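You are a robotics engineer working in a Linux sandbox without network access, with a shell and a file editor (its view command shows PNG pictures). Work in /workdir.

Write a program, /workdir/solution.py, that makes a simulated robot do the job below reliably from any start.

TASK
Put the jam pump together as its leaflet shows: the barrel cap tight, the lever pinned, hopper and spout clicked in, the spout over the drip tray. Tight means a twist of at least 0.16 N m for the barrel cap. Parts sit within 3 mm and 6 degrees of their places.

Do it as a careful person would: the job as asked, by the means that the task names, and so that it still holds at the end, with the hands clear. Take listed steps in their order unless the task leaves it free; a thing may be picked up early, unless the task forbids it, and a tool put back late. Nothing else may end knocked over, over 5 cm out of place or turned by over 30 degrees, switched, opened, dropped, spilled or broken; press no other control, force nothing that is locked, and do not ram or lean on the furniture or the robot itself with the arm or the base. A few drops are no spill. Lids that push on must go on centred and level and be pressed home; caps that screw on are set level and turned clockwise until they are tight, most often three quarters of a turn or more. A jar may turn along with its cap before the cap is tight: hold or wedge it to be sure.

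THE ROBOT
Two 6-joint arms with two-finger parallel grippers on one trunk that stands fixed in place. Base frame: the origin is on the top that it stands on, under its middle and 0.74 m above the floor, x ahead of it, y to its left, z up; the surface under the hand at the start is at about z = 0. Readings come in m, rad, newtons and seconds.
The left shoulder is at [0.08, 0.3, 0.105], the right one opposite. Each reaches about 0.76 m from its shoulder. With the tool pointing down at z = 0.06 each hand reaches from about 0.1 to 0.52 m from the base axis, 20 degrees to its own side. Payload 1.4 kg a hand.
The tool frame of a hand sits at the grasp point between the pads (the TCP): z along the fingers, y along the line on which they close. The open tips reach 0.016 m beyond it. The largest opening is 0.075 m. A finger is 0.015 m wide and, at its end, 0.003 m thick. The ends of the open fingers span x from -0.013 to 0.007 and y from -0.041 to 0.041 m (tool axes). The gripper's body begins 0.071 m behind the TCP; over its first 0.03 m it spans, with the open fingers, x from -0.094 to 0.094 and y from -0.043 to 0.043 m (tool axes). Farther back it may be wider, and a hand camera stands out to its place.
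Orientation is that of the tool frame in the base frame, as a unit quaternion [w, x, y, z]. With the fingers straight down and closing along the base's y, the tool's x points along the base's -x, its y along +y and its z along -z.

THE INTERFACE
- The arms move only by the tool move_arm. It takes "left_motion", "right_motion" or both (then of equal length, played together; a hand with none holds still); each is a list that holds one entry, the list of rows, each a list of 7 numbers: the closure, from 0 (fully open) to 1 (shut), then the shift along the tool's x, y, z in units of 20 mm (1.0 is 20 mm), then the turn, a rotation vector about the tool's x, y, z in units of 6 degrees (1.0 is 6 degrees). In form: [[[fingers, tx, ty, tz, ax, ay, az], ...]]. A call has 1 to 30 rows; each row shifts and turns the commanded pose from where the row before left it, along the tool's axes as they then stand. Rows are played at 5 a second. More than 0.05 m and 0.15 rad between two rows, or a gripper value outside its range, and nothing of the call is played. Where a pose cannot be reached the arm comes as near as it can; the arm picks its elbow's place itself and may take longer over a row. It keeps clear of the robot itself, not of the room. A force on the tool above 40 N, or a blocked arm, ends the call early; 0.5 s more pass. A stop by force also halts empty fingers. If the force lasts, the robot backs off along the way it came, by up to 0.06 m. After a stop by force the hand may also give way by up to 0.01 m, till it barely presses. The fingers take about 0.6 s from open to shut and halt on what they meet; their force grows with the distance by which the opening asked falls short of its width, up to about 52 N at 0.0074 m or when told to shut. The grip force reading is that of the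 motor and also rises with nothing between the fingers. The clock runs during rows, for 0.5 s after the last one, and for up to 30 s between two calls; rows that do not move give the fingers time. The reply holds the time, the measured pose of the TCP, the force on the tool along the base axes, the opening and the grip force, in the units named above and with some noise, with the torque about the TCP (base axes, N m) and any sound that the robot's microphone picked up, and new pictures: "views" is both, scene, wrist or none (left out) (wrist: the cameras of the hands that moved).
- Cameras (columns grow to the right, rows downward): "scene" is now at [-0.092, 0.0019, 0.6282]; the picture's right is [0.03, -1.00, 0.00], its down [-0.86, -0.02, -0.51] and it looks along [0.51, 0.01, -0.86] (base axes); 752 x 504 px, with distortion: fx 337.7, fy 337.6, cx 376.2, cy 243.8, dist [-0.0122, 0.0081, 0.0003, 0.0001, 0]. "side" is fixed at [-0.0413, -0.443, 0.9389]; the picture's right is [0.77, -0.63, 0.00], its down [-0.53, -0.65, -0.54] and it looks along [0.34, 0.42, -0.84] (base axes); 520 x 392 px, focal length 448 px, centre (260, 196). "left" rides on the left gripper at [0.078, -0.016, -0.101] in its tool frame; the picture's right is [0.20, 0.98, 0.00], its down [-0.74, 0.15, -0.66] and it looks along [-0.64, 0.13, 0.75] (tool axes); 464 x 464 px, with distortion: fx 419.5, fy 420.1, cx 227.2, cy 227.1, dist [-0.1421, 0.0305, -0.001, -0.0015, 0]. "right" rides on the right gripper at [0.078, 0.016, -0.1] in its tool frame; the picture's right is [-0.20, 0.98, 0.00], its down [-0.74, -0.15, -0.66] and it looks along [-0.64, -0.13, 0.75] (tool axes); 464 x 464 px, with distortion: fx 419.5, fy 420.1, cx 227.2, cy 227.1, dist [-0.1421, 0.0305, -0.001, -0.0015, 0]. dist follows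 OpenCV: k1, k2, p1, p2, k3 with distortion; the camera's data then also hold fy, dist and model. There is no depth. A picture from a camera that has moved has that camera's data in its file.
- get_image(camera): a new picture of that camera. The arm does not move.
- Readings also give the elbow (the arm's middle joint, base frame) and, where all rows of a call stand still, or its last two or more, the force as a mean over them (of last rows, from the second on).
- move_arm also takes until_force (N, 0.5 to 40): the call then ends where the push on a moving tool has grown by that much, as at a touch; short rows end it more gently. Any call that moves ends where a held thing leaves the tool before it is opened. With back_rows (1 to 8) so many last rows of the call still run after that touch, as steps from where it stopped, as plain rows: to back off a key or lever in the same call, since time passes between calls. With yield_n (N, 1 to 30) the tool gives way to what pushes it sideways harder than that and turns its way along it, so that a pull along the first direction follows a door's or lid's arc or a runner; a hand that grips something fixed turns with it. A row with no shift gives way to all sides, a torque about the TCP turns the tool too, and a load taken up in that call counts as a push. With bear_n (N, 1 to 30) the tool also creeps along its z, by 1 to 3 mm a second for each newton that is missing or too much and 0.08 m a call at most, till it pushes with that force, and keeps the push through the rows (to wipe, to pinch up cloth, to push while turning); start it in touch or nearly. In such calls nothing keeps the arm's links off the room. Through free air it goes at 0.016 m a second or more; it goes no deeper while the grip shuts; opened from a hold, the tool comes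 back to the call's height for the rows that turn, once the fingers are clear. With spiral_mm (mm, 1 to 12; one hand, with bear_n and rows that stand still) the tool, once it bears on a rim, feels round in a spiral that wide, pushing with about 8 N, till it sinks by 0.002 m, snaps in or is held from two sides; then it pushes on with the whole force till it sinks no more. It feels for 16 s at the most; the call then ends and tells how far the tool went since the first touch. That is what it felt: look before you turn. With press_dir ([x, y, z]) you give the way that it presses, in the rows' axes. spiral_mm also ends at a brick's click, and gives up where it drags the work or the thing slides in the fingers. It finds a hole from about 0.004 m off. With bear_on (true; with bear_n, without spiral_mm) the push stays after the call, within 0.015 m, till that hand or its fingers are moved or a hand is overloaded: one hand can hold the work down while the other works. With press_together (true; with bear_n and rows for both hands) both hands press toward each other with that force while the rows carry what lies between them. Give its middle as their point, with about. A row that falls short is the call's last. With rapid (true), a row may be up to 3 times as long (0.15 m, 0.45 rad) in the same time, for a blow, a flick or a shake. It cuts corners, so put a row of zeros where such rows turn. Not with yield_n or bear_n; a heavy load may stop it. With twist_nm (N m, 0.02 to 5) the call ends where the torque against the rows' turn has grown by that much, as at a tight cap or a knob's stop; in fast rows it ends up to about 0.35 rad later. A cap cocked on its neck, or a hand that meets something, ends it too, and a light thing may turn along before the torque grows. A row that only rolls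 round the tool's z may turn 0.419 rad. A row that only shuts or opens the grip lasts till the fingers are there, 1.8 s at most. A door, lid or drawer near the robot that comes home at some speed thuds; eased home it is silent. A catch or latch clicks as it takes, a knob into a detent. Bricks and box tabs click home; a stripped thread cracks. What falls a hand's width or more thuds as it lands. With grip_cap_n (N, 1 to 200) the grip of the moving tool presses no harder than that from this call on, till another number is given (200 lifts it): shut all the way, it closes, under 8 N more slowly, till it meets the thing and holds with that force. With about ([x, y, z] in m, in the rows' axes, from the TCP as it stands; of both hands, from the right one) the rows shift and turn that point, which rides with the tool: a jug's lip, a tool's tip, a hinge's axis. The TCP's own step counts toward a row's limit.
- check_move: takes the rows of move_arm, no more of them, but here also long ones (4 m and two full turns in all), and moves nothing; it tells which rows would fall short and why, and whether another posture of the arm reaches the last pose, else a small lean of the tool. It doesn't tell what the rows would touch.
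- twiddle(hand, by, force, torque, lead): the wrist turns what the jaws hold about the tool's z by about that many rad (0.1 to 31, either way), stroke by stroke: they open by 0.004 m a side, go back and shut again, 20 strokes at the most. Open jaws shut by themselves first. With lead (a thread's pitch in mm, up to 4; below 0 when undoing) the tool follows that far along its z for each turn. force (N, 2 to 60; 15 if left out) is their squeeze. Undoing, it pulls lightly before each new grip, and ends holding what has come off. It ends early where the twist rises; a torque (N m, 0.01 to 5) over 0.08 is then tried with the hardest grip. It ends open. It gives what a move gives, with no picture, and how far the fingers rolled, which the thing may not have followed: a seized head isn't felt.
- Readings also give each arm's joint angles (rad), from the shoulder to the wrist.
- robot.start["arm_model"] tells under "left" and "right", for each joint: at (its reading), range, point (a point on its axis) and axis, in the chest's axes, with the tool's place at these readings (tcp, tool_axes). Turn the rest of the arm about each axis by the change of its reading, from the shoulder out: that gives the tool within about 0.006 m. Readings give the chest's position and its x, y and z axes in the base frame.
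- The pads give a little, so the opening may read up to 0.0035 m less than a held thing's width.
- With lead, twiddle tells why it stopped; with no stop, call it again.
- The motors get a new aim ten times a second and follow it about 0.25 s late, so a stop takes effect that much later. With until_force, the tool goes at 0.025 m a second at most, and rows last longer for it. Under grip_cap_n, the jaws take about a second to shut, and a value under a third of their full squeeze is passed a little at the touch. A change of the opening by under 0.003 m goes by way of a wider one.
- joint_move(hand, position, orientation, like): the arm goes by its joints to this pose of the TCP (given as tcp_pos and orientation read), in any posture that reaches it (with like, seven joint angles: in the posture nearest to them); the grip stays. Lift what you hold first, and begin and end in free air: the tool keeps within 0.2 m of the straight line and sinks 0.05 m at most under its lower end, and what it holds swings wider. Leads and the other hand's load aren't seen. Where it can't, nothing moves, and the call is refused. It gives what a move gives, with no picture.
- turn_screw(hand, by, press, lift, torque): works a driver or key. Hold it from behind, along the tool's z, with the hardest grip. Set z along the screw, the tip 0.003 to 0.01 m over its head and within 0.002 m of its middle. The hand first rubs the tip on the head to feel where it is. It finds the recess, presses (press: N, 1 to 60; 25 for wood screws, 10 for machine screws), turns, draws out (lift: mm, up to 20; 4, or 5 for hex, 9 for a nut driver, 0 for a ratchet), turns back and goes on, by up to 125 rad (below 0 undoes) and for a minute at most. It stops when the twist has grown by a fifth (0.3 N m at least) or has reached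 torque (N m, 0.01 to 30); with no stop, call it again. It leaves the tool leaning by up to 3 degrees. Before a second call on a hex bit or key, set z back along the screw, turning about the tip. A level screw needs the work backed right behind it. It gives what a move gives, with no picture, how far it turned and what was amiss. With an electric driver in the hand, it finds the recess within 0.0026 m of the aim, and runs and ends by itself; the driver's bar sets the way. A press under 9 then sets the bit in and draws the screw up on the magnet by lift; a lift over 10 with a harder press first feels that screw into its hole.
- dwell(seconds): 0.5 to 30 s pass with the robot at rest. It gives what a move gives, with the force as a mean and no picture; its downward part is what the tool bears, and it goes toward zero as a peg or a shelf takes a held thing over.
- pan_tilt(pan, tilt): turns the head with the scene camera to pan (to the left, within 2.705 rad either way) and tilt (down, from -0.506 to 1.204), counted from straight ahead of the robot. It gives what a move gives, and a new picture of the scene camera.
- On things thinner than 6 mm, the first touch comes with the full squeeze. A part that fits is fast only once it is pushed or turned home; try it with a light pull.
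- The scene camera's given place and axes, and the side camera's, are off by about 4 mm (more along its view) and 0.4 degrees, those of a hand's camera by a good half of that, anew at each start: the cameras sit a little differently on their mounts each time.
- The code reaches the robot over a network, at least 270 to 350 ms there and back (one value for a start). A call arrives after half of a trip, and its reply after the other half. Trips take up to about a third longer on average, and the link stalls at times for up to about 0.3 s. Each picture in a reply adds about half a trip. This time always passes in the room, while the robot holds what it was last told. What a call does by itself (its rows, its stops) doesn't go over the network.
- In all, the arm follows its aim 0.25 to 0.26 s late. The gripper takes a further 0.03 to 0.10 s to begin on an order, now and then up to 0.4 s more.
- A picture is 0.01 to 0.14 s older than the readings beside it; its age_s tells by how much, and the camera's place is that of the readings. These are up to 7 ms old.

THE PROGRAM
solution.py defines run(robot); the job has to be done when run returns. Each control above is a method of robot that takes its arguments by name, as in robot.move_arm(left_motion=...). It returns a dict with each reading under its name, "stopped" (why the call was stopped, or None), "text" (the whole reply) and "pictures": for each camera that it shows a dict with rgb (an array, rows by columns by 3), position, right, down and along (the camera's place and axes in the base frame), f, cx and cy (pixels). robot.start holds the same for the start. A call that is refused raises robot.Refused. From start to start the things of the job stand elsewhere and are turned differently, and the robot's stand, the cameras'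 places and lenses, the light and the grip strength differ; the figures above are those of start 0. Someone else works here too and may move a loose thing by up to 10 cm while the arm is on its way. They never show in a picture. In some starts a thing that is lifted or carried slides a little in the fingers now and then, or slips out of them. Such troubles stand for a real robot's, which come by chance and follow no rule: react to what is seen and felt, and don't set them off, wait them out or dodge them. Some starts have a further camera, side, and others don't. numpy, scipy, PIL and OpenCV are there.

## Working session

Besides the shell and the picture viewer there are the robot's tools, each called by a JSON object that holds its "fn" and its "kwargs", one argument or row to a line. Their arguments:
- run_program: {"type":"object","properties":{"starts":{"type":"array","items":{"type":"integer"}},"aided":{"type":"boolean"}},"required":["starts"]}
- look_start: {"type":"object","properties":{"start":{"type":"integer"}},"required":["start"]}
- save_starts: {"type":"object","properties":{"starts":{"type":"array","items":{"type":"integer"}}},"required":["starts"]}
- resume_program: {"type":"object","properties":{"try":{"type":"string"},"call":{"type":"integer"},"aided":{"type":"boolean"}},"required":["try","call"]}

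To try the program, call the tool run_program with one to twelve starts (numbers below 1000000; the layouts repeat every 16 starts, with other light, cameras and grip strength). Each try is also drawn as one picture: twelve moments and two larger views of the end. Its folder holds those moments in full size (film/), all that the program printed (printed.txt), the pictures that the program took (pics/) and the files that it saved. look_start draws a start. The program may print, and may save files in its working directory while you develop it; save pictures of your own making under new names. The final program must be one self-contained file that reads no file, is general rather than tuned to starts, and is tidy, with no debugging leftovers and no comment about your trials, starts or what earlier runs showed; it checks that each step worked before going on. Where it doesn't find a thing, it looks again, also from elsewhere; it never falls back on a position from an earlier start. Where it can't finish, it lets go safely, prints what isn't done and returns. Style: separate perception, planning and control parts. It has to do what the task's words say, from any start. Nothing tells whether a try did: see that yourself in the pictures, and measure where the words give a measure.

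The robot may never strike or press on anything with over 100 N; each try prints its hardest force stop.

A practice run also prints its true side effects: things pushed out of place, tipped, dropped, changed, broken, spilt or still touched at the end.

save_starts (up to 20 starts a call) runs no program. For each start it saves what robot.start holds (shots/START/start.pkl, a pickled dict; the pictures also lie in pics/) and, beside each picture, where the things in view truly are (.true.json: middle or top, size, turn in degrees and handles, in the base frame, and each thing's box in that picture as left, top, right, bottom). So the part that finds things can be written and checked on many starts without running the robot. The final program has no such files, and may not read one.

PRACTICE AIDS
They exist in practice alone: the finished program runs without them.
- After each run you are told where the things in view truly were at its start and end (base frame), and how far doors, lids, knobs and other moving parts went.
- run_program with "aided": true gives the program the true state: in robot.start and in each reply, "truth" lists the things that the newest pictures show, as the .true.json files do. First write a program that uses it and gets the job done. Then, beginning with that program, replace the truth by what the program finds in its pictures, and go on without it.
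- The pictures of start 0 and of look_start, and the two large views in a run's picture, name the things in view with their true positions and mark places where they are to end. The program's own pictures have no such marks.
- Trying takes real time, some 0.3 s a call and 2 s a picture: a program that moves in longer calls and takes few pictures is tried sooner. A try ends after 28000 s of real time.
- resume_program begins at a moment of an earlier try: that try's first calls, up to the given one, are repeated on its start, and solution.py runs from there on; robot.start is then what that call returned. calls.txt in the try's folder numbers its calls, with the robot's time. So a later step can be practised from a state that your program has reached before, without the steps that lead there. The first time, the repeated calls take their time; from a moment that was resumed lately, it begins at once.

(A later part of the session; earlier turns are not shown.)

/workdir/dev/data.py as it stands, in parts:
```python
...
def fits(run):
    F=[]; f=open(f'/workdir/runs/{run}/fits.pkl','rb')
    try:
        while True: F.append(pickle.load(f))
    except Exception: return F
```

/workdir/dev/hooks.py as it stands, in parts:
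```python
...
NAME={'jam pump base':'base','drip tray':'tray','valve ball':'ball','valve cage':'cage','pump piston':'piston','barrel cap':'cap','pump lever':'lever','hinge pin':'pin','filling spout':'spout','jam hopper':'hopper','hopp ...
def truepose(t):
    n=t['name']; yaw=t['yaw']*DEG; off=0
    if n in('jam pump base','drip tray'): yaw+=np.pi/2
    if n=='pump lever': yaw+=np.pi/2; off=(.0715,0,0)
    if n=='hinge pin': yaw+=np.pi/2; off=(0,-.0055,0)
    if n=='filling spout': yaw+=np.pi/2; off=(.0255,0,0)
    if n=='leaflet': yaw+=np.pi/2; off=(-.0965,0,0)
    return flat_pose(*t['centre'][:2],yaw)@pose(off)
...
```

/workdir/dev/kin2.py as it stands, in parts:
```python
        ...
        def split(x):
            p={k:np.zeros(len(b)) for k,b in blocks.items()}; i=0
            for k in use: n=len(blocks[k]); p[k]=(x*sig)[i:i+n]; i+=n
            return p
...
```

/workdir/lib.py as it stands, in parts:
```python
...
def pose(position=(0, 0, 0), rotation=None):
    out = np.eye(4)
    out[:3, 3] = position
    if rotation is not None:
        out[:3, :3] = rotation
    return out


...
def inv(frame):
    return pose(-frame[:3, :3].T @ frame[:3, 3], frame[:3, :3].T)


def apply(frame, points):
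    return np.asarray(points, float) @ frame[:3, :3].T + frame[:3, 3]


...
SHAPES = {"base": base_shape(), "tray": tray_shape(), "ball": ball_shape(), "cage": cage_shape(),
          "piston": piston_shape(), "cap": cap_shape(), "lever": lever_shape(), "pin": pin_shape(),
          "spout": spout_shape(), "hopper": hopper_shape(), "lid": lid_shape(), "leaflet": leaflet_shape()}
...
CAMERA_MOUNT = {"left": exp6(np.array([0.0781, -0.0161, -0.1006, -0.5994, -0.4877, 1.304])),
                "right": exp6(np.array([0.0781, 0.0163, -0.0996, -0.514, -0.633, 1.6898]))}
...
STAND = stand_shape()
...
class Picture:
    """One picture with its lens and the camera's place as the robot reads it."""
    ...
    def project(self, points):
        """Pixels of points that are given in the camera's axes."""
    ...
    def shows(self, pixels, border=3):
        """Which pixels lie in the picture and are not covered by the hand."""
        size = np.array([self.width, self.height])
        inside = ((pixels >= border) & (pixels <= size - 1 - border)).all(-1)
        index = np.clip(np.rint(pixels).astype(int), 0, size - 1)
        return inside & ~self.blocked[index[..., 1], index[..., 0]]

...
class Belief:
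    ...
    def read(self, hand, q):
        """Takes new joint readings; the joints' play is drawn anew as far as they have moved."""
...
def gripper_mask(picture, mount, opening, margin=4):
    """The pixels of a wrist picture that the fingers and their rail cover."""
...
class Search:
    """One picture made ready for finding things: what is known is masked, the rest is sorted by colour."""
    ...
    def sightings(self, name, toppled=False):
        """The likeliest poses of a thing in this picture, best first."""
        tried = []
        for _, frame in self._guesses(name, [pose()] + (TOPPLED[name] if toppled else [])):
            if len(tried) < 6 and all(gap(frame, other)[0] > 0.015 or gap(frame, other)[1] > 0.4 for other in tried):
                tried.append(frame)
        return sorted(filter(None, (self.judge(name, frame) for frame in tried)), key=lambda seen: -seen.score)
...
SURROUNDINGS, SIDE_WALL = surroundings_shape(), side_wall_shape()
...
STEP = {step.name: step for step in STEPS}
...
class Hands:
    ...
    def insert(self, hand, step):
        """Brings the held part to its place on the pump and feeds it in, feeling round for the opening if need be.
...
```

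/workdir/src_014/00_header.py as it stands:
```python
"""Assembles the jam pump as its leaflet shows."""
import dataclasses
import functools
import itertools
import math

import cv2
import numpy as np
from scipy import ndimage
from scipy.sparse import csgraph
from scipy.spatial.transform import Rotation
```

```bash
cd /workdir; grep -c "base BAD" runs/014_start*/log.txt; grep -h "base BAD" runs/014_start*/log.txt | cut -c1-60 | head; cat > dev/t_find2.py <<'E'
import sys,time; sys.path.insert(0,'/workdir')
from dev.t_find import *
G={n:[] for n in STEP}; Bd={n:[] for n in STEP}
for run in ('014_start0','014_start1','014_start10','014_start12'):
    R={n:r for n,k,a,r in read(run)}; T={}
    for k in range(0,40):
        for t in R[k].get('truth') or []:
            if NAME.get(t['name'],t['name']) in SHAPES: T.setdefault(NAME.get(t['name'],t['name']),truepose(t))
    for n,cam,name,e,f,ok in fits(run):
        if name=='base' and ok and n<38 and n%2==0:
            h=cam.split()[0]; r=R[n]; p=Picture(r['pictures'][h],cam); p.blocked=gripper_mask(p,CAMERA_MOUNT[h],r[h+'_width'])
            C=T['base']@inv(f); B=T['base'][:2,3]; t=time.time(); out=''
            for m in STEP:
                known=[(STAND,pose())]+[(SHAPES[k],v) for k,v in T.items() if k!=m]+[(SURROUNDINGS,T['leaflet'])]
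                S=Search(p,C,(B-(.42,.55),B+(.33,.75)),known,False)
                c=S.sightings(m); er=[err(m,x.frame,T[m]) for x in c]
                good=[x.score for x,d in zip(c,er) if d[0]<20 and d[1]<20]; bad=[x.score for x,d in zip(c,er) if d[0]>40]
                lo,hi=SHAPES[m].bounds; L=apply(inv(C)@T[m],(lo+hi)/2); vis=L[2]>0 and S.picture.shows(p.project(L),20)
                if vis or good: G[m].append(int(good[0]*100) if good else 0)
                if bad: Bd[m].append(int(bad[0]*100))
            print(run[4:],n,'%.0fs'%(time.time()-t),end='; ',flush=True)
print()
for m in STEP: print(m,sorted(G[m]),'false',sorted(Bd[m])[-4:])
E
python dev/t_find2.py
```

```text
runs/014_start0/log.txt:3
runs/014_start1/log.txt:0
runs/014_start10/log.txt:0
runs/014_start12/log.txt:0
 423      fit l base BAD sup 0.36 n 74 sur 1.1 d [-0.9 -0.9 
 427      fit l base BAD sup 0.42 n 77 sur 0.7 d [-0.3 -0.5 
 432      fit l base BAD sup 0.39 n 90 sur 0.9 d [-0.  -0.2 
start0 4 2s; start0 6 2s; start0 12 1s; start0 18 1s; start0 28 1s; start0 30 2s; start0 32 1s; start1 4 2s; start1 6 2s; start1 8 3s; start1 14 2s; start1 16 2s; start1 24 1s; start1 26 2s; start1 28 2s; start1 30 2s; start10 4 2s; start10 16 2s; start10 22 4s; start10 24 3s; start10 26 4s; start12 4 2s; start12 6 2s; start12 8 3s; start12 18 2s; start12 20 5s; start12 30 3s; start12 34 3s; 
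tray [0, 110, 144] false [76, 85, 97, 117]
ball [173] false [117, 120]
cage [103, 118, 123, 131] false []
piston [106, 119, 143, 146, 153] false [81, 86, 100, 104]
cap [109, 155, 160, 161, 179, 179, 180] false [59, 66, 73, 99]
lever [105, 110] false [62, 72, 79, 96]
pin [133, 139] false [30, 117]
spout [0, 0, 0, 97] false [83, 84, 94, 95]
hopper [0, 0, 0, 129, 140, 147, 155, 156] false []
lid [0, 143, 161, 164, 178] false []
```

```bash
cd /workdir && wc -l src/*.py dev/*.py && ls runs
```

```text
    13 src/00_header.py
   195 src/10_geometry.py
   177 src/20_shapes.py
   165 src/22_parts.py
    72 src/24_body.py
   198 src/30_edges.py
   146 src/32_belief.py
   121 src/34_tracking.py
   159 src/36_finding.py
   168 src/40_room.py
    84 src/42_steps.py
   193 src/44_planner.py
   225 src/50_arms.py
   247 src/60_job.py
    20 dev/b2.py
    19 dev/b3.py
    36 dev/ba0.py
   129 dev/base0.py
    96 dev/bundle.py
    19 dev/data.py
    49 dev/exp_cap.py
    30 dev/exp_sag.py
    65 dev/fitbase.py
    49 dev/fitbase2.py
    51 dev/fitfinger.py
    76 dev/hooks.py
    19 dev/kin0.py
    42 dev/kin2.py
    38 dev/kincal.py
     4 dev/lay.py
    35 dev/main1.py
    10 dev/main_data.py
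   102 dev/models.py
    18 dev/pics.py
    20 dev/rec.py
    25 dev/selfcol.py
    15 dev/show.py
     9 dev/t_calls.py
    15 dev/t_ekf.py
    21 dev/t_find.py
    23 dev/t_find2.py
    23 dev/t_plan.py
    12 dev/t_truth.py
    18 dev/t_why.py
  3251 total
002_start0
003_start0
004_start0
005_start0
006_start4
007_start4
008_start4
009_start2
010_start2
010_start4
011_start0
012_start0
013_start0
014_start0
014_start1
014_start10
014_start12
015_start16
015_start17
015_start18
015_start19
015_start20
015_start21
015_start22
015_start23
016_start24
016_start27
016_start29
016_start30
016_start31
```

```bash
cd /workdir && cat src/00_header.py src/10_geometry.py src/20_shapes.py
```

```text
"""Assembles the jam pump as its leaflet shows."""
import copy
import dataclasses
import functools
import itertools
import math

import cv2
import numpy as np
from scipy import ndimage
from scipy.sparse import csgraph
from scipy.spatial.transform import Rotation

# ======================================================================================
# Geometry: rigid transforms and the arms' kinematics
# ======================================================================================

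MM = 1e-3
DEG = math.pi / 180
EX, EY, EZ = np.eye(3)
HANDS = ("left", "right")
SIDE = {"left": -1.0, "right": 1.0}
OTHER = {"left": "right", "right": "left"}


def unit(v):
    return np.asarray(v, float) / np.linalg.norm(v)


def wrap(angle):
    return (angle + math.pi) % (2 * math.pi) - math.pi


def skew(v):
    return np.array([[0, -v[2], v[1]], [v[2], 0, -v[0]], [-v[1], v[0], 0.0]])


def rot(vector):
    return cv2.Rodrigues(np.asarray(vector, float))[0]


def rotvec(matrix):
    return Rotation.from_matrix(matrix[:3, :3]).as_rotvec()


def rot_between(a, b):
    """The smallest rotation that takes direction a to direction b."""
    axis = np.cross(a, b)
    return rot(axis / (np.linalg.norm(axis) + 1e-12) * math.atan2(np.linalg.norm(axis), np.dot(a, b)))


def pose(position=(0, 0, 0), rotation=None):
    out = np.eye(4)
    out[:3, 3] = position
    if rotation is not None:
        out[:3, :3] = rotation
    return out


def flat_pose(x, y, yaw, z=0.0):
    return pose((x, y, z), rot(EZ * yaw))


def turn(axis, angle):
    return pose(rotation=rot(np.asarray(axis, float) * angle))


def inv(frame):
    return pose(-frame[:3, :3].T @ frame[:3, 3], frame[:3, :3].T)


def apply(frame, points):
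    return np.asarray(points, float) @ frame[:3, :3].T + frame[:3, 3]


def yaw_of(frame):
    return math.atan2(frame[1, 0], frame[0, 0])


def tilt_of(frame):
    return math.acos(np.clip(frame[2, 2], -1, 1))


def exp6(delta):
    return pose(delta[:3], rot(delta[3:]))


def log6(frame):
    return np.r_[frame[:3, 3], rotvec(frame)]


def adjoint(frame):
    """Carries a small motion from the frame's own axes to those that the frame is given in."""
    out = np.zeros((6, 6))
    out[:3, :3] = out[3:, 3:] = frame[:3, :3]
    out[:3, 3:] = skew(frame[:3, 3]) @ frame[:3, :3]
    return out


def spread(shift, angle):
    """Covariance of a pose from its standard deviations in mm and degrees."""
    return np.diag(np.r_[np.ones(3) * shift * MM, np.ones(3) * angle * DEG] ** 2)


def blend(a, b, share):
    return pose(a[:3, 3] + share * (b[:3, 3] - a[:3, 3]), a[:3, :3] @ rot(share * rotvec(inv(a) @ b)))


def gap(a, b):
    """Distance and angle between two poses."""
    return np.linalg.norm(a[:3, 3] - b[:3, 3]), np.linalg.norm(rotvec(inv(a) @ b))


def shifted(frame, offset):
    return pose(frame[:3, 3] + offset, frame[:3, :3])


UPPER_ARM, FOREARM, FOREARM_BEND, WRIST_LINK = 0.264, math.hypot(0.06, 0.245), math.atan2(0.06, 0.245), 0.074
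WRIST_TO_TCP = np.array([0.044, 0.0, 0.1663])
JOINT_LOW = np.array([-2.583, -1.536, 0.035, -1.536, -1.536, -2.059])
JOINT_HIGH = np.array([3.019, 2.059, 3.054, 1.536, 1.536, 2.059])


def arm_root(hand):
    return np.array([0.06, -0.3 * SIDE[hand], 0.0])


def _axis_rotations(axis, angles):
    i, j = (axis + 1) % 3, (axis + 2) % 3
    out = np.zeros(np.shape(angles) + (3, 3))
    out[..., axis, axis] = 1
    out[..., i, i] = out[..., j, j] = np.cos(angles)
    out[..., j, i] = np.sin(angles)
    out[..., i, j] = -out[..., j, i]
    return out


def link_frames(hand, q):
    """Frames (..., 7, 4, 4) at the six joints and at the TCP, for joint angles (..., 6)."""
    q, s = np.asarray(q, float), SIDE[hand]
    chain = ((arm_root(hand), 2, s * q[..., 0]), ((0.02, 0, 0.105), 1, q[..., 1]), ((0, 0, UPPER_ARM), 1, q[..., 2]),
             ((-0.06, 0, 0.245), 1, q[..., 3]), ((0, 0, WRIST_LINK), 0, s * q[..., 4]), ((0, 0, 0), 2, s * q[..., 5]),
             (WRIST_TO_TCP, 2, 0 * q[..., 5]))
    out = np.zeros(q.shape[:-1] + (7, 4, 4))
    out[..., 3, 3] = 1
    rotation, position = np.eye(3), np.zeros(3)
    for k, (offset, axis, angle) in enumerate(chain):
        position = position + rotation @ np.asarray(offset, float)
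        rotation = rotation @ _axis_rotations(axis, angle)
        out[..., k, :3, :3], out[..., k, :3, 3] = rotation, position
    return out


def forward(hand, q):
    return link_frames(hand, q)[..., 6, :, :]


def inverse(hand, tool):
    """Joint angles (..., 6) for tool poses (..., 4, 4); NaN where the arm is too short."""
    s, rotation = SIDE[hand], tool[..., :3, :3]
    wrist = tool[..., :3, 3] - rotation @ WRIST_TO_TCP - arm_root(hand)
    swing = np.arctan2(wrist[..., 1], wrist[..., 0])
    m = _axis_rotations(2, -swing) @ rotation
    pitch = (np.arctan2(m[..., 0, 2], m[..., 2, 2]) + 0.5) % (2 * math.pi) - 0.5
    out = np.hypot(wrist[..., 0], wrist[..., 1]) - 0.02 - WRIST_LINK * np.sin(pitch)
    up = wrist[..., 2] - 0.105 - WRIST_LINK * np.cos(pitch)
    cosine = (out ** 2 + up ** 2 - UPPER_ARM ** 2 - FOREARM ** 2) / (2 * UPPER_ARM * FOREARM)
    bend = np.where(np.abs(cosine) <= 1, np.arccos(np.clip(cosine, -1, 1)), np.nan)
    lean = np.arctan2(out, up) - np.arctan2(FOREARM * np.sin(bend), UPPER_ARM + FOREARM * np.cos(bend))
    elbow = bend + FOREARM_BEND
    return np.stack([s * swing, lean, elbow, pitch - lean - elbow, s * np.arcsin(np.clip(-m[..., 1, 2], -1, 1)),
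                     s * np.arctan2(m[..., 1, 0], m[..., 1, 1])], -1)


def joint_margin(q):
    """How far the joints are from their ends, in rad; a nearly straight elbow counts as an end."""
    room = np.minimum(q - JOINT_LOW, JOINT_HIGH - q)
    room[..., 2] = np.minimum(room[..., 2], 0.5 * (q[..., 2] - FOREARM_BEND - 0.15))
    return np.nan_to_num(room.min(-1), nan=-1.0)



STIFFNESS = np.array([80.0, 80.0, 80.0, 10.0, 10.0, 10.0])
LINK_MASSES = ((1, (0, 0, 0.13), 1.5), (2, (-0.05, 0, 0.13), 1.0), (3, (-0.03, 0, 0.04), 0.45),
               (4, (0, 0, 0.01), 0.37), (5, (0, 0, 0.07), 0.7))


def joint_axes(hand, frames):
    s = SIDE[hand]
    return np.stack([sign * frames[..., k, :3, axis]
                     for k, (axis, sign) in enumerate(((2, s), (1, 1), (1, 1), (1, 1), (0, s), (2, s)))], -2)


def arm_jacobian(hand, frames, point):
    """Velocity of a point that rides with the tool, and the tool's rate of turn, for each joint."""
    axes = joint_axes(hand, frames)
    return np.r_[np.cross(axes, point - frames[:6, :3, 3]).T, axes.T]


def gravity_torques(hand, frames):
    axes, torques = joint_axes(hand, frames), np.zeros(frames.shape[:-3] + (6,))
    for link, centre, mass in LINK_MASSES:
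        where = frames[..., link, :3, :3] @ np.array(centre) + frames[..., link, :3, 3]
        lever, axis = where[..., None, :] - frames[..., :link + 1, :3, 3], axes[..., :link + 1, :]
        torques[..., :link + 1] += 9.81 * mass * (axis[..., 1] * lever[..., 0] - axis[..., 0] * lever[..., 1])
    return torques


# ======================================================================================
# Shapes: edges that a camera can see and solids that hide them (written in mm)
# ======================================================================================

class Shape:
    """A rigid thing as sampled edges, round outlines, and the boxes and cylinders that fill it.

    The first `opaque` solids (all, if that is None) block the view. Each solid is also kept as a convex patch with
    the colour that is set when it is added; later patches cover earlier ones.
    """

    def __init__(self, spacing=2.0, colour=None):
        self.spacing = spacing
        self.points, self.tangents = np.zeros((0, 3)), np.zeros((0, 3))
        self.limbs, self.spheres, self.solids, self.patches = [], [], [], []
        self.opaque, self.colour = None, colour

    def _edge(self, points, tangents):
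        self.points = np.r_[self.points, np.asarray(points) * MM]
        self.tangents = np.r_[self.tangents, tangents]

    def _count(self, length):
        return max(2, int(length / self.spacing + 0.37))

    def line(self, a, b, trim=0.0):
        a, b = np.array(a, float), np.array(b, float)
        along = unit(b - a)
        a, b = a + trim * along, b - trim * along
        n = self._count(np.linalg.norm(b - a))
        self._edge(a + np.outer((np.arange(n) + 0.5) / n, b - a), np.tile(along, (n, 1)))

    def rectangle(self, x0, x1, y0, y1, z, trim=0.0):
        corners = [(x0, y0, z), (x1, y0, z), (x1, y1, z), (x0, y1, z)]
        for k in range(4):
            self.line(corners[k - 1], corners[k], trim)

    def circle(self, centre, radius, axis=EZ, arc=(0.0, 2 * math.pi)):
        n = max(4, self._count(radius * (arc[1] - arc[0])))
        angle = arc[0] + (np.arange(n) + 0.5) / n * (arc[1] - arc[0])
        frame = rot_between(EZ, axis)
        outward = np.c_[np.cos(angle), np.sin(angle), 0 * angle] @ frame.T
        self._edge(np.asarray(centre) + radius * outward, np.cross(axis, outward))

    def limb(self, a, b, radius_a, radius_b=None):
        """The outline of a cylinder or cone from a to b."""
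        a, b = np.array(a, float), np.array(b, float)
        radius_b = radius_a if radius_b is None else radius_b
        self.limbs.append((a * MM, b * MM, radius_a * MM, radius_b * MM, self._count(np.linalg.norm(b - a))))

    def sphere(self, centre, radius):
        centre = np.array(centre, float)
        self.spheres.append((centre * MM, radius * MM))
        self.cylinder(centre - 0.7 * radius * EZ, centre + 0.7 * radius * EZ, 0.7 * radius)

    def solid(self, is_round, frame, half):
        angle = np.arange(16) * math.pi / 8
        rim = np.c_[np.cos(angle), np.sin(angle)] if is_round else [(1, 1), (1, -1), (-1, 1), (-1, -1)]
        self.solids.append((is_round, frame, half))
        self.patches.append((self.colour, apply(frame, np.array([(*xy, z) for xy in rim for z in (-1, 1)]) * half)))

    def box(self, x0, x1, y0, y1, z0, z1):
        low, high = np.array([x0, y0, z0]) * MM, np.array([x1, y1, z1]) * MM
        self.solid(False, pose((low + high) / 2), (high - low) / 2)

    def cylinder(self, a, b, radius):
        a, b = np.array(a, float) * MM, np.array(b, float) * MM
        half = np.array([radius * MM, radius * MM, np.linalg.norm(b - a) / 2])
        self.solid(True, pose((a + b) / 2, rot_between(EZ, unit(b - a))), half)

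    def rod(self, a, b, radius):
        self.cylinder(a, b, radius)
        self.limb(a, b, radius)

    def slab(self, x0, x1, y0, y1, z0, z1, radius):
        """A box with rounded edges; its outline depends on where it is seen from."""
        r = radius
        self.box(x0 + r, x1 - r, y0 + r, y1 - r, z0, z1)
        self.box(x0, x1, y0 + r, y1 - r, z0 + r, z1 - r)
        self.box(x0 + r, x1 - r, y0, y1, z0 + r, z1 - r)
        corners = [(x0 + r, y0 + r), (x1 - r, y0 + r), (x1 - r, y1 - r), (x0 + r, y1 - r)]
        for k in range(4):
            self.limb((*corners[k - 1], z1 - r), (*corners[k], z1 - r), r)
            self.limb((*corners[k], z0 + r), (*corners[k], z1 - r), r)

    def rounded_rectangle(self, a, b, radius, z):
        for k, (x, y) in enumerate(((1, 1), (-1, 1), (-1, -1), (1, -1))):
            self.circle((x * (a - radius), y * (b - radius), z), radius, arc=(k * math.pi / 2, (k + 1) * math.pi / 2))
        for sign in (-1, 1):
            self.line((sign * a, radius - b, z), (sign * a, b - radius, z))
            self.line((radius - a, sign * b, z), (a - radius, sign * b, z))

    def drum(self, x, y, radius, z0, z1, rims=()):
        """An upright cylinder with its outline, and circles given as (radius, height)."""
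        self.cylinder((x, y, z0), (x, y, z1), radius)
        self.limb((x, y, z0), (x, y, z1), radius)
        for r, z in rims:
            self.circle((x, y, z), r)

    def _limbs(self):
        """One row for each sample of an outline: start, end, both radii and the share of the way."""
        rows = [np.r_[a, b, ra, rb, (k + 0.5) / n] for a, b, ra, rb, n in self.limbs for k in range(n)]
        return np.array(rows).reshape(-1, 9)

    def _solids(self):
        is_round, frames, halves = (np.array(column) for column in zip(*self.solids))
        return is_round, frames[:, :3, :3], frames[:, None, :3, 3], halves[:, None]

    def cloud(self):
        """Points on the surface, about a centimetre apart."""
        points = np.concatenate([self.edges_from(eye)[0] for eye in (EX, EY, EX + EY, EX - EY)])
        return points[np.unique(np.rint(points / 0.009), axis=0, return_index=True)[1]]

    def bounds(self):
        _, axes, middles, halves = self._solids
        reach = halves @ np.abs(axes).transpose(0, 2, 1)
        return (middles - reach).min((0, 1)), (middles + reach).max((0, 1))

    def distance(self, points):
        """How far each point is from the nearest solid; negative inside."""
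        is_round, axes, middles, halves = self._solids
        local = np.abs((points - middles) @ axes)
        local[is_round, :, 0] = np.hypot(local[is_round, :, 0], local[is_round, :, 1])
        local[is_round, :, 1] = 0
        beyond = local - halves
        inside = np.minimum(np.maximum(np.maximum(beyond[..., 0], beyond[..., 1]), beyond[..., 2]), 0)
        outside = np.maximum(beyond, 0)
        return (np.sqrt(np.einsum("kni,kni->kn", outside, outside)) + inside).min(0)

    def edges_from(self, eye):
        """Edge points and their tangents, with the outlines as they are seen from eye."""
        points, tangents = [self.points], [self.tangents]
        a, b, ra, rb, share = np.split(self._limbs, (3, 6, 7, 8), axis=1)
        length = np.linalg.norm(b - a, axis=1, keepdims=True)
        axis = (b - a) / length
        along = ((eye - a) * axis).sum(1, keepdims=True)
        across = eye - a - axis * along
        reach = np.linalg.norm(across, axis=1, keepdims=True) + 1e-9
        cosine = (ra + (rb - ra) / length * along) / reach
        seen = np.abs(cosine[:, 0]) < 1
        aside = np.sqrt(np.maximum(1 - cosine ** 2, 0)) * np.cross(axis, across)
        for sign in (-1, 1):
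            outward = (cosine * across + sign * aside) / reach
            start, run = a + ra * outward, b - a + (rb - ra) * outward
            points.append((start + share * run)[seen])
            tangents.append((run / np.linalg.norm(run, axis=1, keepdims=True))[seen])
        for centre, radius in self.spheres:
            sight = unit(eye - centre)
            angle = np.arange(32) * math.pi / 16
            outward = np.c_[np.cos(angle), np.sin(angle), 0 * angle] @ rot_between(EZ, sight).T
            lean = radius / np.linalg.norm(eye - centre)
            points.append(centre + radius * (math.sqrt(1 - lean ** 2) * outward + lean * sight))
            tangents.append(np.cross(sight, outward))
        return np.concatenate(points), np.concatenate(tangents)

    def hides(self, points, eye, grow):
        """Which points have one of the solids, grown by that much, between them and the eye."""
        if not self.solids:
            return np.zeros(len(points), bool)
        is_round, axes, middles, halves = (column[:self.opaque] for column in self._solids)
        start, ray = (points - middles) @ axes, (eye - points) @ axes + 1e-10
        halves = np.maximum(halves + grow, 0.1 * MM)
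        first, second = (-halves - start) / ray, (halves - start) / ray
        near, far = np.minimum(first, second), np.maximum(first, second)
        enter = np.maximum(np.maximum(near[..., 0], near[..., 1]), np.maximum(near[..., 2], 0))
        leave = np.minimum(np.minimum(far[..., 0], far[..., 1]), np.minimum(far[..., 2], 1))
        (x, y), (dx, dy) = start[is_round].transpose(2, 0, 1)[:2], ray[is_round].transpose(2, 0, 1)[:2]
        a, b = dx * dx + dy * dy, dx * x + dy * y
        root = np.sqrt(np.maximum(b * b - a * (x * x + y * y - halves[is_round, :, 0] ** 2), 0))
        enter[is_round] = np.maximum(enter[is_round], (-b - root) / a)
        leave[is_round] = np.minimum(leave[is_round], (-b + root) / a)
        return (enter < leave).any(0)
```

```bash
cd /workdir && cat src/22_parts.py src/24_body.py
```

```text
# ======================================================================================
# The pump's parts. Each frame lies on the table under its part; the base's x points to its back.
# ======================================================================================

NECK, BARREL, SOCKET, HINGE, TRAY_BAY = (54.3, 52.3), (5.3, -52.1), (-9.9, 14.2), (80.7, -52.1), (-63.3, 13.1)
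HINGE_HEIGHT = 149.0


def base_shape():
    s = Shape(2.5, "red")
    s.slab(-98, 83.3, -98, 98, 0.7, 10.7, 4)
    s.colour = None
    s.slab(-24.7, 91.3, -87.9, 87.9, 10.7, 59.7, 1.5)
    s.rectangle(-94.1, -32.5, -38.8, 65, 16.7, trim=1)
    s.rectangle(-92.1, -34.5, -36.8, 63, 16.7, trim=1)
    s.spacing, deck = 2.0, 59.7
    s.drum(*NECK, 27, deck, 76.8, rims=[(27, 76.8), (27, deck)])
    s.drum(*NECK, 22.9, 76.8, 92.3, rims=[(22.9, 92.3), (17.6, 91.6)])
    s.drum(*BARREL, 19.2, deck, 110, rims=[(18, 111.9), (15.2, 111.9), (19.2, deck)])
    s.drum(*SOCKET, 13, deck, 74.6, rims=[(12.8, 74.6), (8.7, 74.6), (13, deck)])
    front, back, right, left, floor, top = 68.9, 96.0, -65.8, -38.3, 140.0, 165.1
    s.box(front, back, right, left, deck, floor)
    s.line((front, right, floor), (front, left, floor))
    s.line((front, right, deck), (front, left, deck))
    for y, inward in ((right, 1), (left, -1)):
        s.box(front, back, *sorted((y, y + 7.2 * inward)), floor, top)
        s.line((front, y, deck), (front, y, top))
        s.line((back, y, deck), (back, y, top))
        s.line((front, y + 7.2 * inward, floor), (front, y + 7.2 * inward, top - 3))
        s.line((front, y, top), (back, y, top))
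        s.line((front, y + 4.8 * inward, top), (back, y + 4.8 * inward, top))
        s.line((front, y, deck), (back - 5, y, deck))
        s.circle((HINGE[0], y, HINGE_HEIGHT), 4.3, EY)
    return s


def tray_shape():
    s = Shape(2.0, "grey")
    s.rounded_rectangle(26.2, 48.2, 6.7, 17)
    s.rounded_rectangle(25.0, 47.0, 5.5, 17)
    s.rounded_rectangle(25.4, 47.5, 6.7, 0)
    s.box(-25.2, 25.2, -47.2, 47.2, 0, 16.5)
    return s


def ball_shape():
    s = Shape(colour="red")
    s.sphere((0, 0, 8), 8)
    return s


def cage_shape():
    s = Shape(1.2, "blue")
    s.drum(0, 0, 17.4, 0, 6.5, rims=[(17.4, 6.5), (17.4, 1.5)])
    s.drum(0, 0, 5.9, 6.5, 29, rims=[(5.4, 30)])
    return s


def piston_shape():
    s = Shape(1.2, "grey")
    s.drum(0, 0, 12.9, 1, 14.7, rims=[(12.9, 14.7), (12.8, 1.1), (13, 6.1), (13, 8.4)])
    s.colour = None
    s.drum(0, 0, 4.95, 14.7, 79, rims=[(3.9, 80)])
    return s


def cap_shape():
    s = Shape(1.5, "gold")
    s.drum(0, 0, 24.7, 0, 14, rims=[(24.7, 0)])
    s.drum(0, 0, 23.9, 14, 18, rims=[(23.9, 18), (5.3, 18)])
    return s


def lever_shape():
    """Its origin is under the hole; the handle points along -x."""
    s = Shape(2.0, "grey")
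    s.box(-101.4, 9.8, -5.85, 5.85, 0, 17.7)
    s.rectangle(-101.4, 9.8, -5.85, 5.85, 17.7, trim=0.5)
    for y in (-5.85, 5.85):
        s.line((-101.4, y, 0.2), (9.8, y, 0.2))
        s.line((9.8, y, 0), (9.8, y, 17.7))
        s.circle((0, y, 9), 4.5, EY)
    s.colour = "black"
    s.rod((-150, 0, 9), (-102, 0, 9), 8.8)
    s.circle((-152.5, 0, 9), 7.4, EX)
    s.circle((-101.4, 0, 9), 8.8, EX)
    return s


def pin_shape():
    """Its origin is under the head's inner face; the shaft points along y."""
    s = Shape(1.2, "grey")
    corners = [(10.9 * math.cos(k * math.pi / 3), 9.5 + 10.9 * math.sin(k * math.pi / 3)) for k in range(6)]
    for k, (x, z) in enumerate(corners):
        s.line((x, -21, z), (x, 0, z), trim=1.5)
        for y in (-21, 0):
            s.line((x, y, z), (corners[k - 1][0], y, corners[k - 1][1]), trim=1)
    s.rod((0, 0, 9.5), (0, 29.5, 9.5), 3.9)
    s.limb((0, 29.5, 9.5), (0, 33.1, 9.5), 3.9, 2.3)
    s.circle((0, 33.1, 9.5), 2.3, EY)
    s.colour = "red"
    s.cylinder((0, -21, 9.5), (0, 0, 9.5), 9.8)
    return s


def spout_shape():
    """Its origin is under the stem; the tube points along -x."""
    s = Shape(1.5, "grey")
    s.drum(0, 0, 11.1, 14.2, 40, rims=[(9.9, 41), (11.1, 14.2)])
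    s.drum(0, 0, 7, 0, 14.2, rims=[(7, 0)])
    s.rod((-11, 0, 33), (-40, 0, 33), 3.7)
    s.limb((-40, 0, 33), (-62, 0, 33), 3.7, 2.7)
    s.cylinder((-40, 0, 33), (-62, 0, 33), 2.7)
    s.circle((-62, 0, 33), 2.7, EX)
    return s


def hopper_shape():
    s = Shape(2.0, "blue")
    s.drum(0, 0, 26.8, 0, 19.5, rims=[(26.8, 0), (26.8, 19.5), (23.1, 19.5)])
    s.opaque, s.colour = 1, None
    s.limb((0, 0, 19.5), (0, 0, 64), 27.6, 46.1)
    s.drum(0, 0, 46.1, 64, 104, rims=[(47.1, 104), (42.9, 104)])
    s.cylinder((0, 0, 19.5), (0, 0, 42), 35)
    s.cylinder((0, 0, 42), (0, 0, 64), 44)
    return s


def lid_shape():
    s = Shape(2.0, "blue")
    s.drum(0, 0, 47.6, 7.5, 10.4, rims=[(47.6, 7.7), (47.6, 10.4)])
    s.cylinder((0, 0, 0), (0, 0, 7.5), 41)
    s.spacing = 1.2
    s.drum(0, 0, 6.8, 14, 23.7)
    s.drum(0, 0, 10.7, 23.7, 32.5, rims=[(10.7, 23.7), (10.5, 33)])
    return s


def leaflet_shape():
    """The board on its easel, with the origin under the middle of its lower edge."""
    s = Shape(6.0)
    corners = [(0, -210, 2), (0, 210, 2), (97, 210, 265), (97, -210, 265)]
    for k in range(4):
        s.line(corners[k - 1], corners[k], trim=3)
    s.solid(False, pose((0.051, 0, 0.1325), rot(EY * math.atan2(97, 263))), np.array([0.003, 0.21, 0.141]))
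    s.box(97, 193, -210, 210, 0, 200)
    return s


SHAPES = {"base": base_shape(), "tray": tray_shape(), "ball": ball_shape(), "cage": cage_shape(),
          "piston": piston_shape(), "cap": cap_shape(), "lever": lever_shape(), "pin": pin_shape(),
          "spout": spout_shape(), "hopper": hopper_shape(), "lid": lid_shape(), "leaflet": leaflet_shape()}


def lying(name, about_x=0.0, about_y=0.0):
    """The pose of a part that has been tipped by such angles, in degrees, and lies on the table round the origin."""
    frame = turn(EY, about_y * DEG) @ turn(EX, about_x * DEG)
    points = apply(frame, np.concatenate([corners for _, corners in SHAPES[name].patches]))
    return shifted(frame, -np.r_[(points.min(0) + points.max(0))[:2] / 2, points[:, 2].min()])


TOPPLED = {"tray": [(180, 0)], "cage": [(0, 116)], "piston": [(0, 97)], "cap": [(0, 180), (0, 90)], "lever": [(90, 0)],
           "pin": [(90, 0)], "spout": [(90, -7.7), (-90, -7.7)], "hopper": [(0, 71), (0, 180)], "lid": [(0, 180), (0, 149)]}
TOPPLED = {name: [lying(name, *angles) for angles in TOPPLED.get(name, ())] for name in SHAPES}
ROUND_AXIS = {"ball": EZ, "cage": EZ, "piston": EZ, "cap": EZ, "hopper": EZ, "lid": EZ}
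# ======================================================================================
# The robot's body as spheres (written in mm)
# ======================================================================================

CAMERA_MOUNT = {"left": exp6(np.array([0.0781, -0.0161, -0.1006, -0.5994, -0.4877, 1.304])),
                "right": exp6(np.array([0.0781, 0.0163, -0.0996, -0.514, -0.633, 1.6898]))}
FULL_OPENING = 0.075
FINGER_SLICES = ((16, -7.5, 6.5, 2.1), (0, -19.5, 7.4, 4.3), (-14, -30, 8, 6.3), (-32, -43, 8.5, 13.5),
                 (-52, -60, 9, 21.5), (-62, -68, 9, 25))  # z, back and front x, and thickness at the front


def _chain(link, a, b, radius, count, spreads=0):
    return [(link, *point, radius, spreads) for point in np.linspace(a, b, count)]


def _arm_spheres(hand):
    """Rows of link, centre, radius and the share of the opening by which the sphere moves along y."""
    rows = []
    for sign in (-1, 1):
        for z, back, front, thick in FINGER_SLICES:
            rows += _chain(6, (front - thick / 2, sign * thick / 2, z - (thick / 2 if z > 0 else 0)),
                           (back + thick / 4, sign * thick / 4, z - (thick / 2 if z > 0 else 0)), thick / 2, 3, sign / 2)
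        rows += _chain(6, (-10, sign * 22, -66), (-60, sign * 22, -66), 9, 3, sign / 2)
    fingers = len(rows)
    for y in (-33, 0, 33):
        rows += _chain(6, (-8, y, -80), (-78, y, -80), 15, 4)
    rows += _chain(6, (-44, 0, -105), (-44, 0, -180), 32, 4) + _chain(6, (-84, 0, -100), (-84, 0, -100), 19, 1)
    rows += _chain(6, (0, 0, -118), (60, 12 * SIDE[hand], -120), 11, 4)
    rows += _chain(6, (84, 16 * SIDE[hand], -107), (84, 16 * SIDE[hand], -107), 19, 1)
    hand_end = len(rows)
    for angle in np.arange(6) * math.pi / 3:
        rows += _chain(3, (-78, 18 * math.cos(angle), 74 + 18 * math.sin(angle)), (0, 0, 0), 15, 1)
    rows += _chain(3, (-50, 0, 74), (-40, 0, 30), 36, 2) + _chain(3, (0, 0, 0), (0, 0, 0), 38, 1)
    rows += _chain(2, (-60, 0, 210), (-60, 0, 100), 33, 4)
    forearm_end = len(rows)
    rows += _chain(2, (-55, 0, 55), (0, 0, 0), 48, 3) + _chain(1, (0, 0, 215), (0, 0, 45), 37, 6)
    rows += _chain(0, (20, 0, 105), (10, 0, 70), 46, 2) + _chain(0, (0, 0, 30), (0, 0, 30), 46, 1)
    rows = np.array(rows)
    return rows[:, 0].astype(int), rows[:, 1:4] * MM, rows[:, 4] * MM, rows[:, 5], (fingers, hand_end, forearm_end)


ARM_SPHERES = {hand: _arm_spheres(hand) for hand in HANDS}
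FINGERS_END, HAND_END, FOREARM_END = ARM_SPHERES["left"][4]
SPHERE_RADII = ARM_SPHERES["left"][2]
OUTER_SPHERES = np.r_[0:FINGERS_END:7, FINGERS_END:HAND_END]


def arm_spheres(hand, frames, opening):
    """Centres (..., spheres, 3) for link frames (..., 7, 4, 4)."""
    links, centres, _, spreads, _ = ARM_SPHERES[hand]
    centres = centres + np.outer(spreads * opening, EY)
    out = np.empty(frames.shape[:-3] + centres.shape)
    for link in np.unique(links):
        frame = frames[..., link, :, :]
        out[..., links == link, :] = centres[links == link] @ frame[..., :3, :3].swapaxes(-1, -2) + frame[..., None, :3, 3]
    return out


def stand_shape():
    """The head's mast and the plates that the arms stand on."""
    s = Shape()
    s.cylinder((0, 0, 0), (0, 0, 75), 47)
    s.cylinder((0, 0, 60), (-140, 0, 560), 24)
    s.cylinder((-130, 0, 540), (-130, 0, 700), 75)
    for y in (-300, 300):
        s.box(22, 100, y - 102, y + 102, 0, 8)
    return s


STAND = stand_shape()
```

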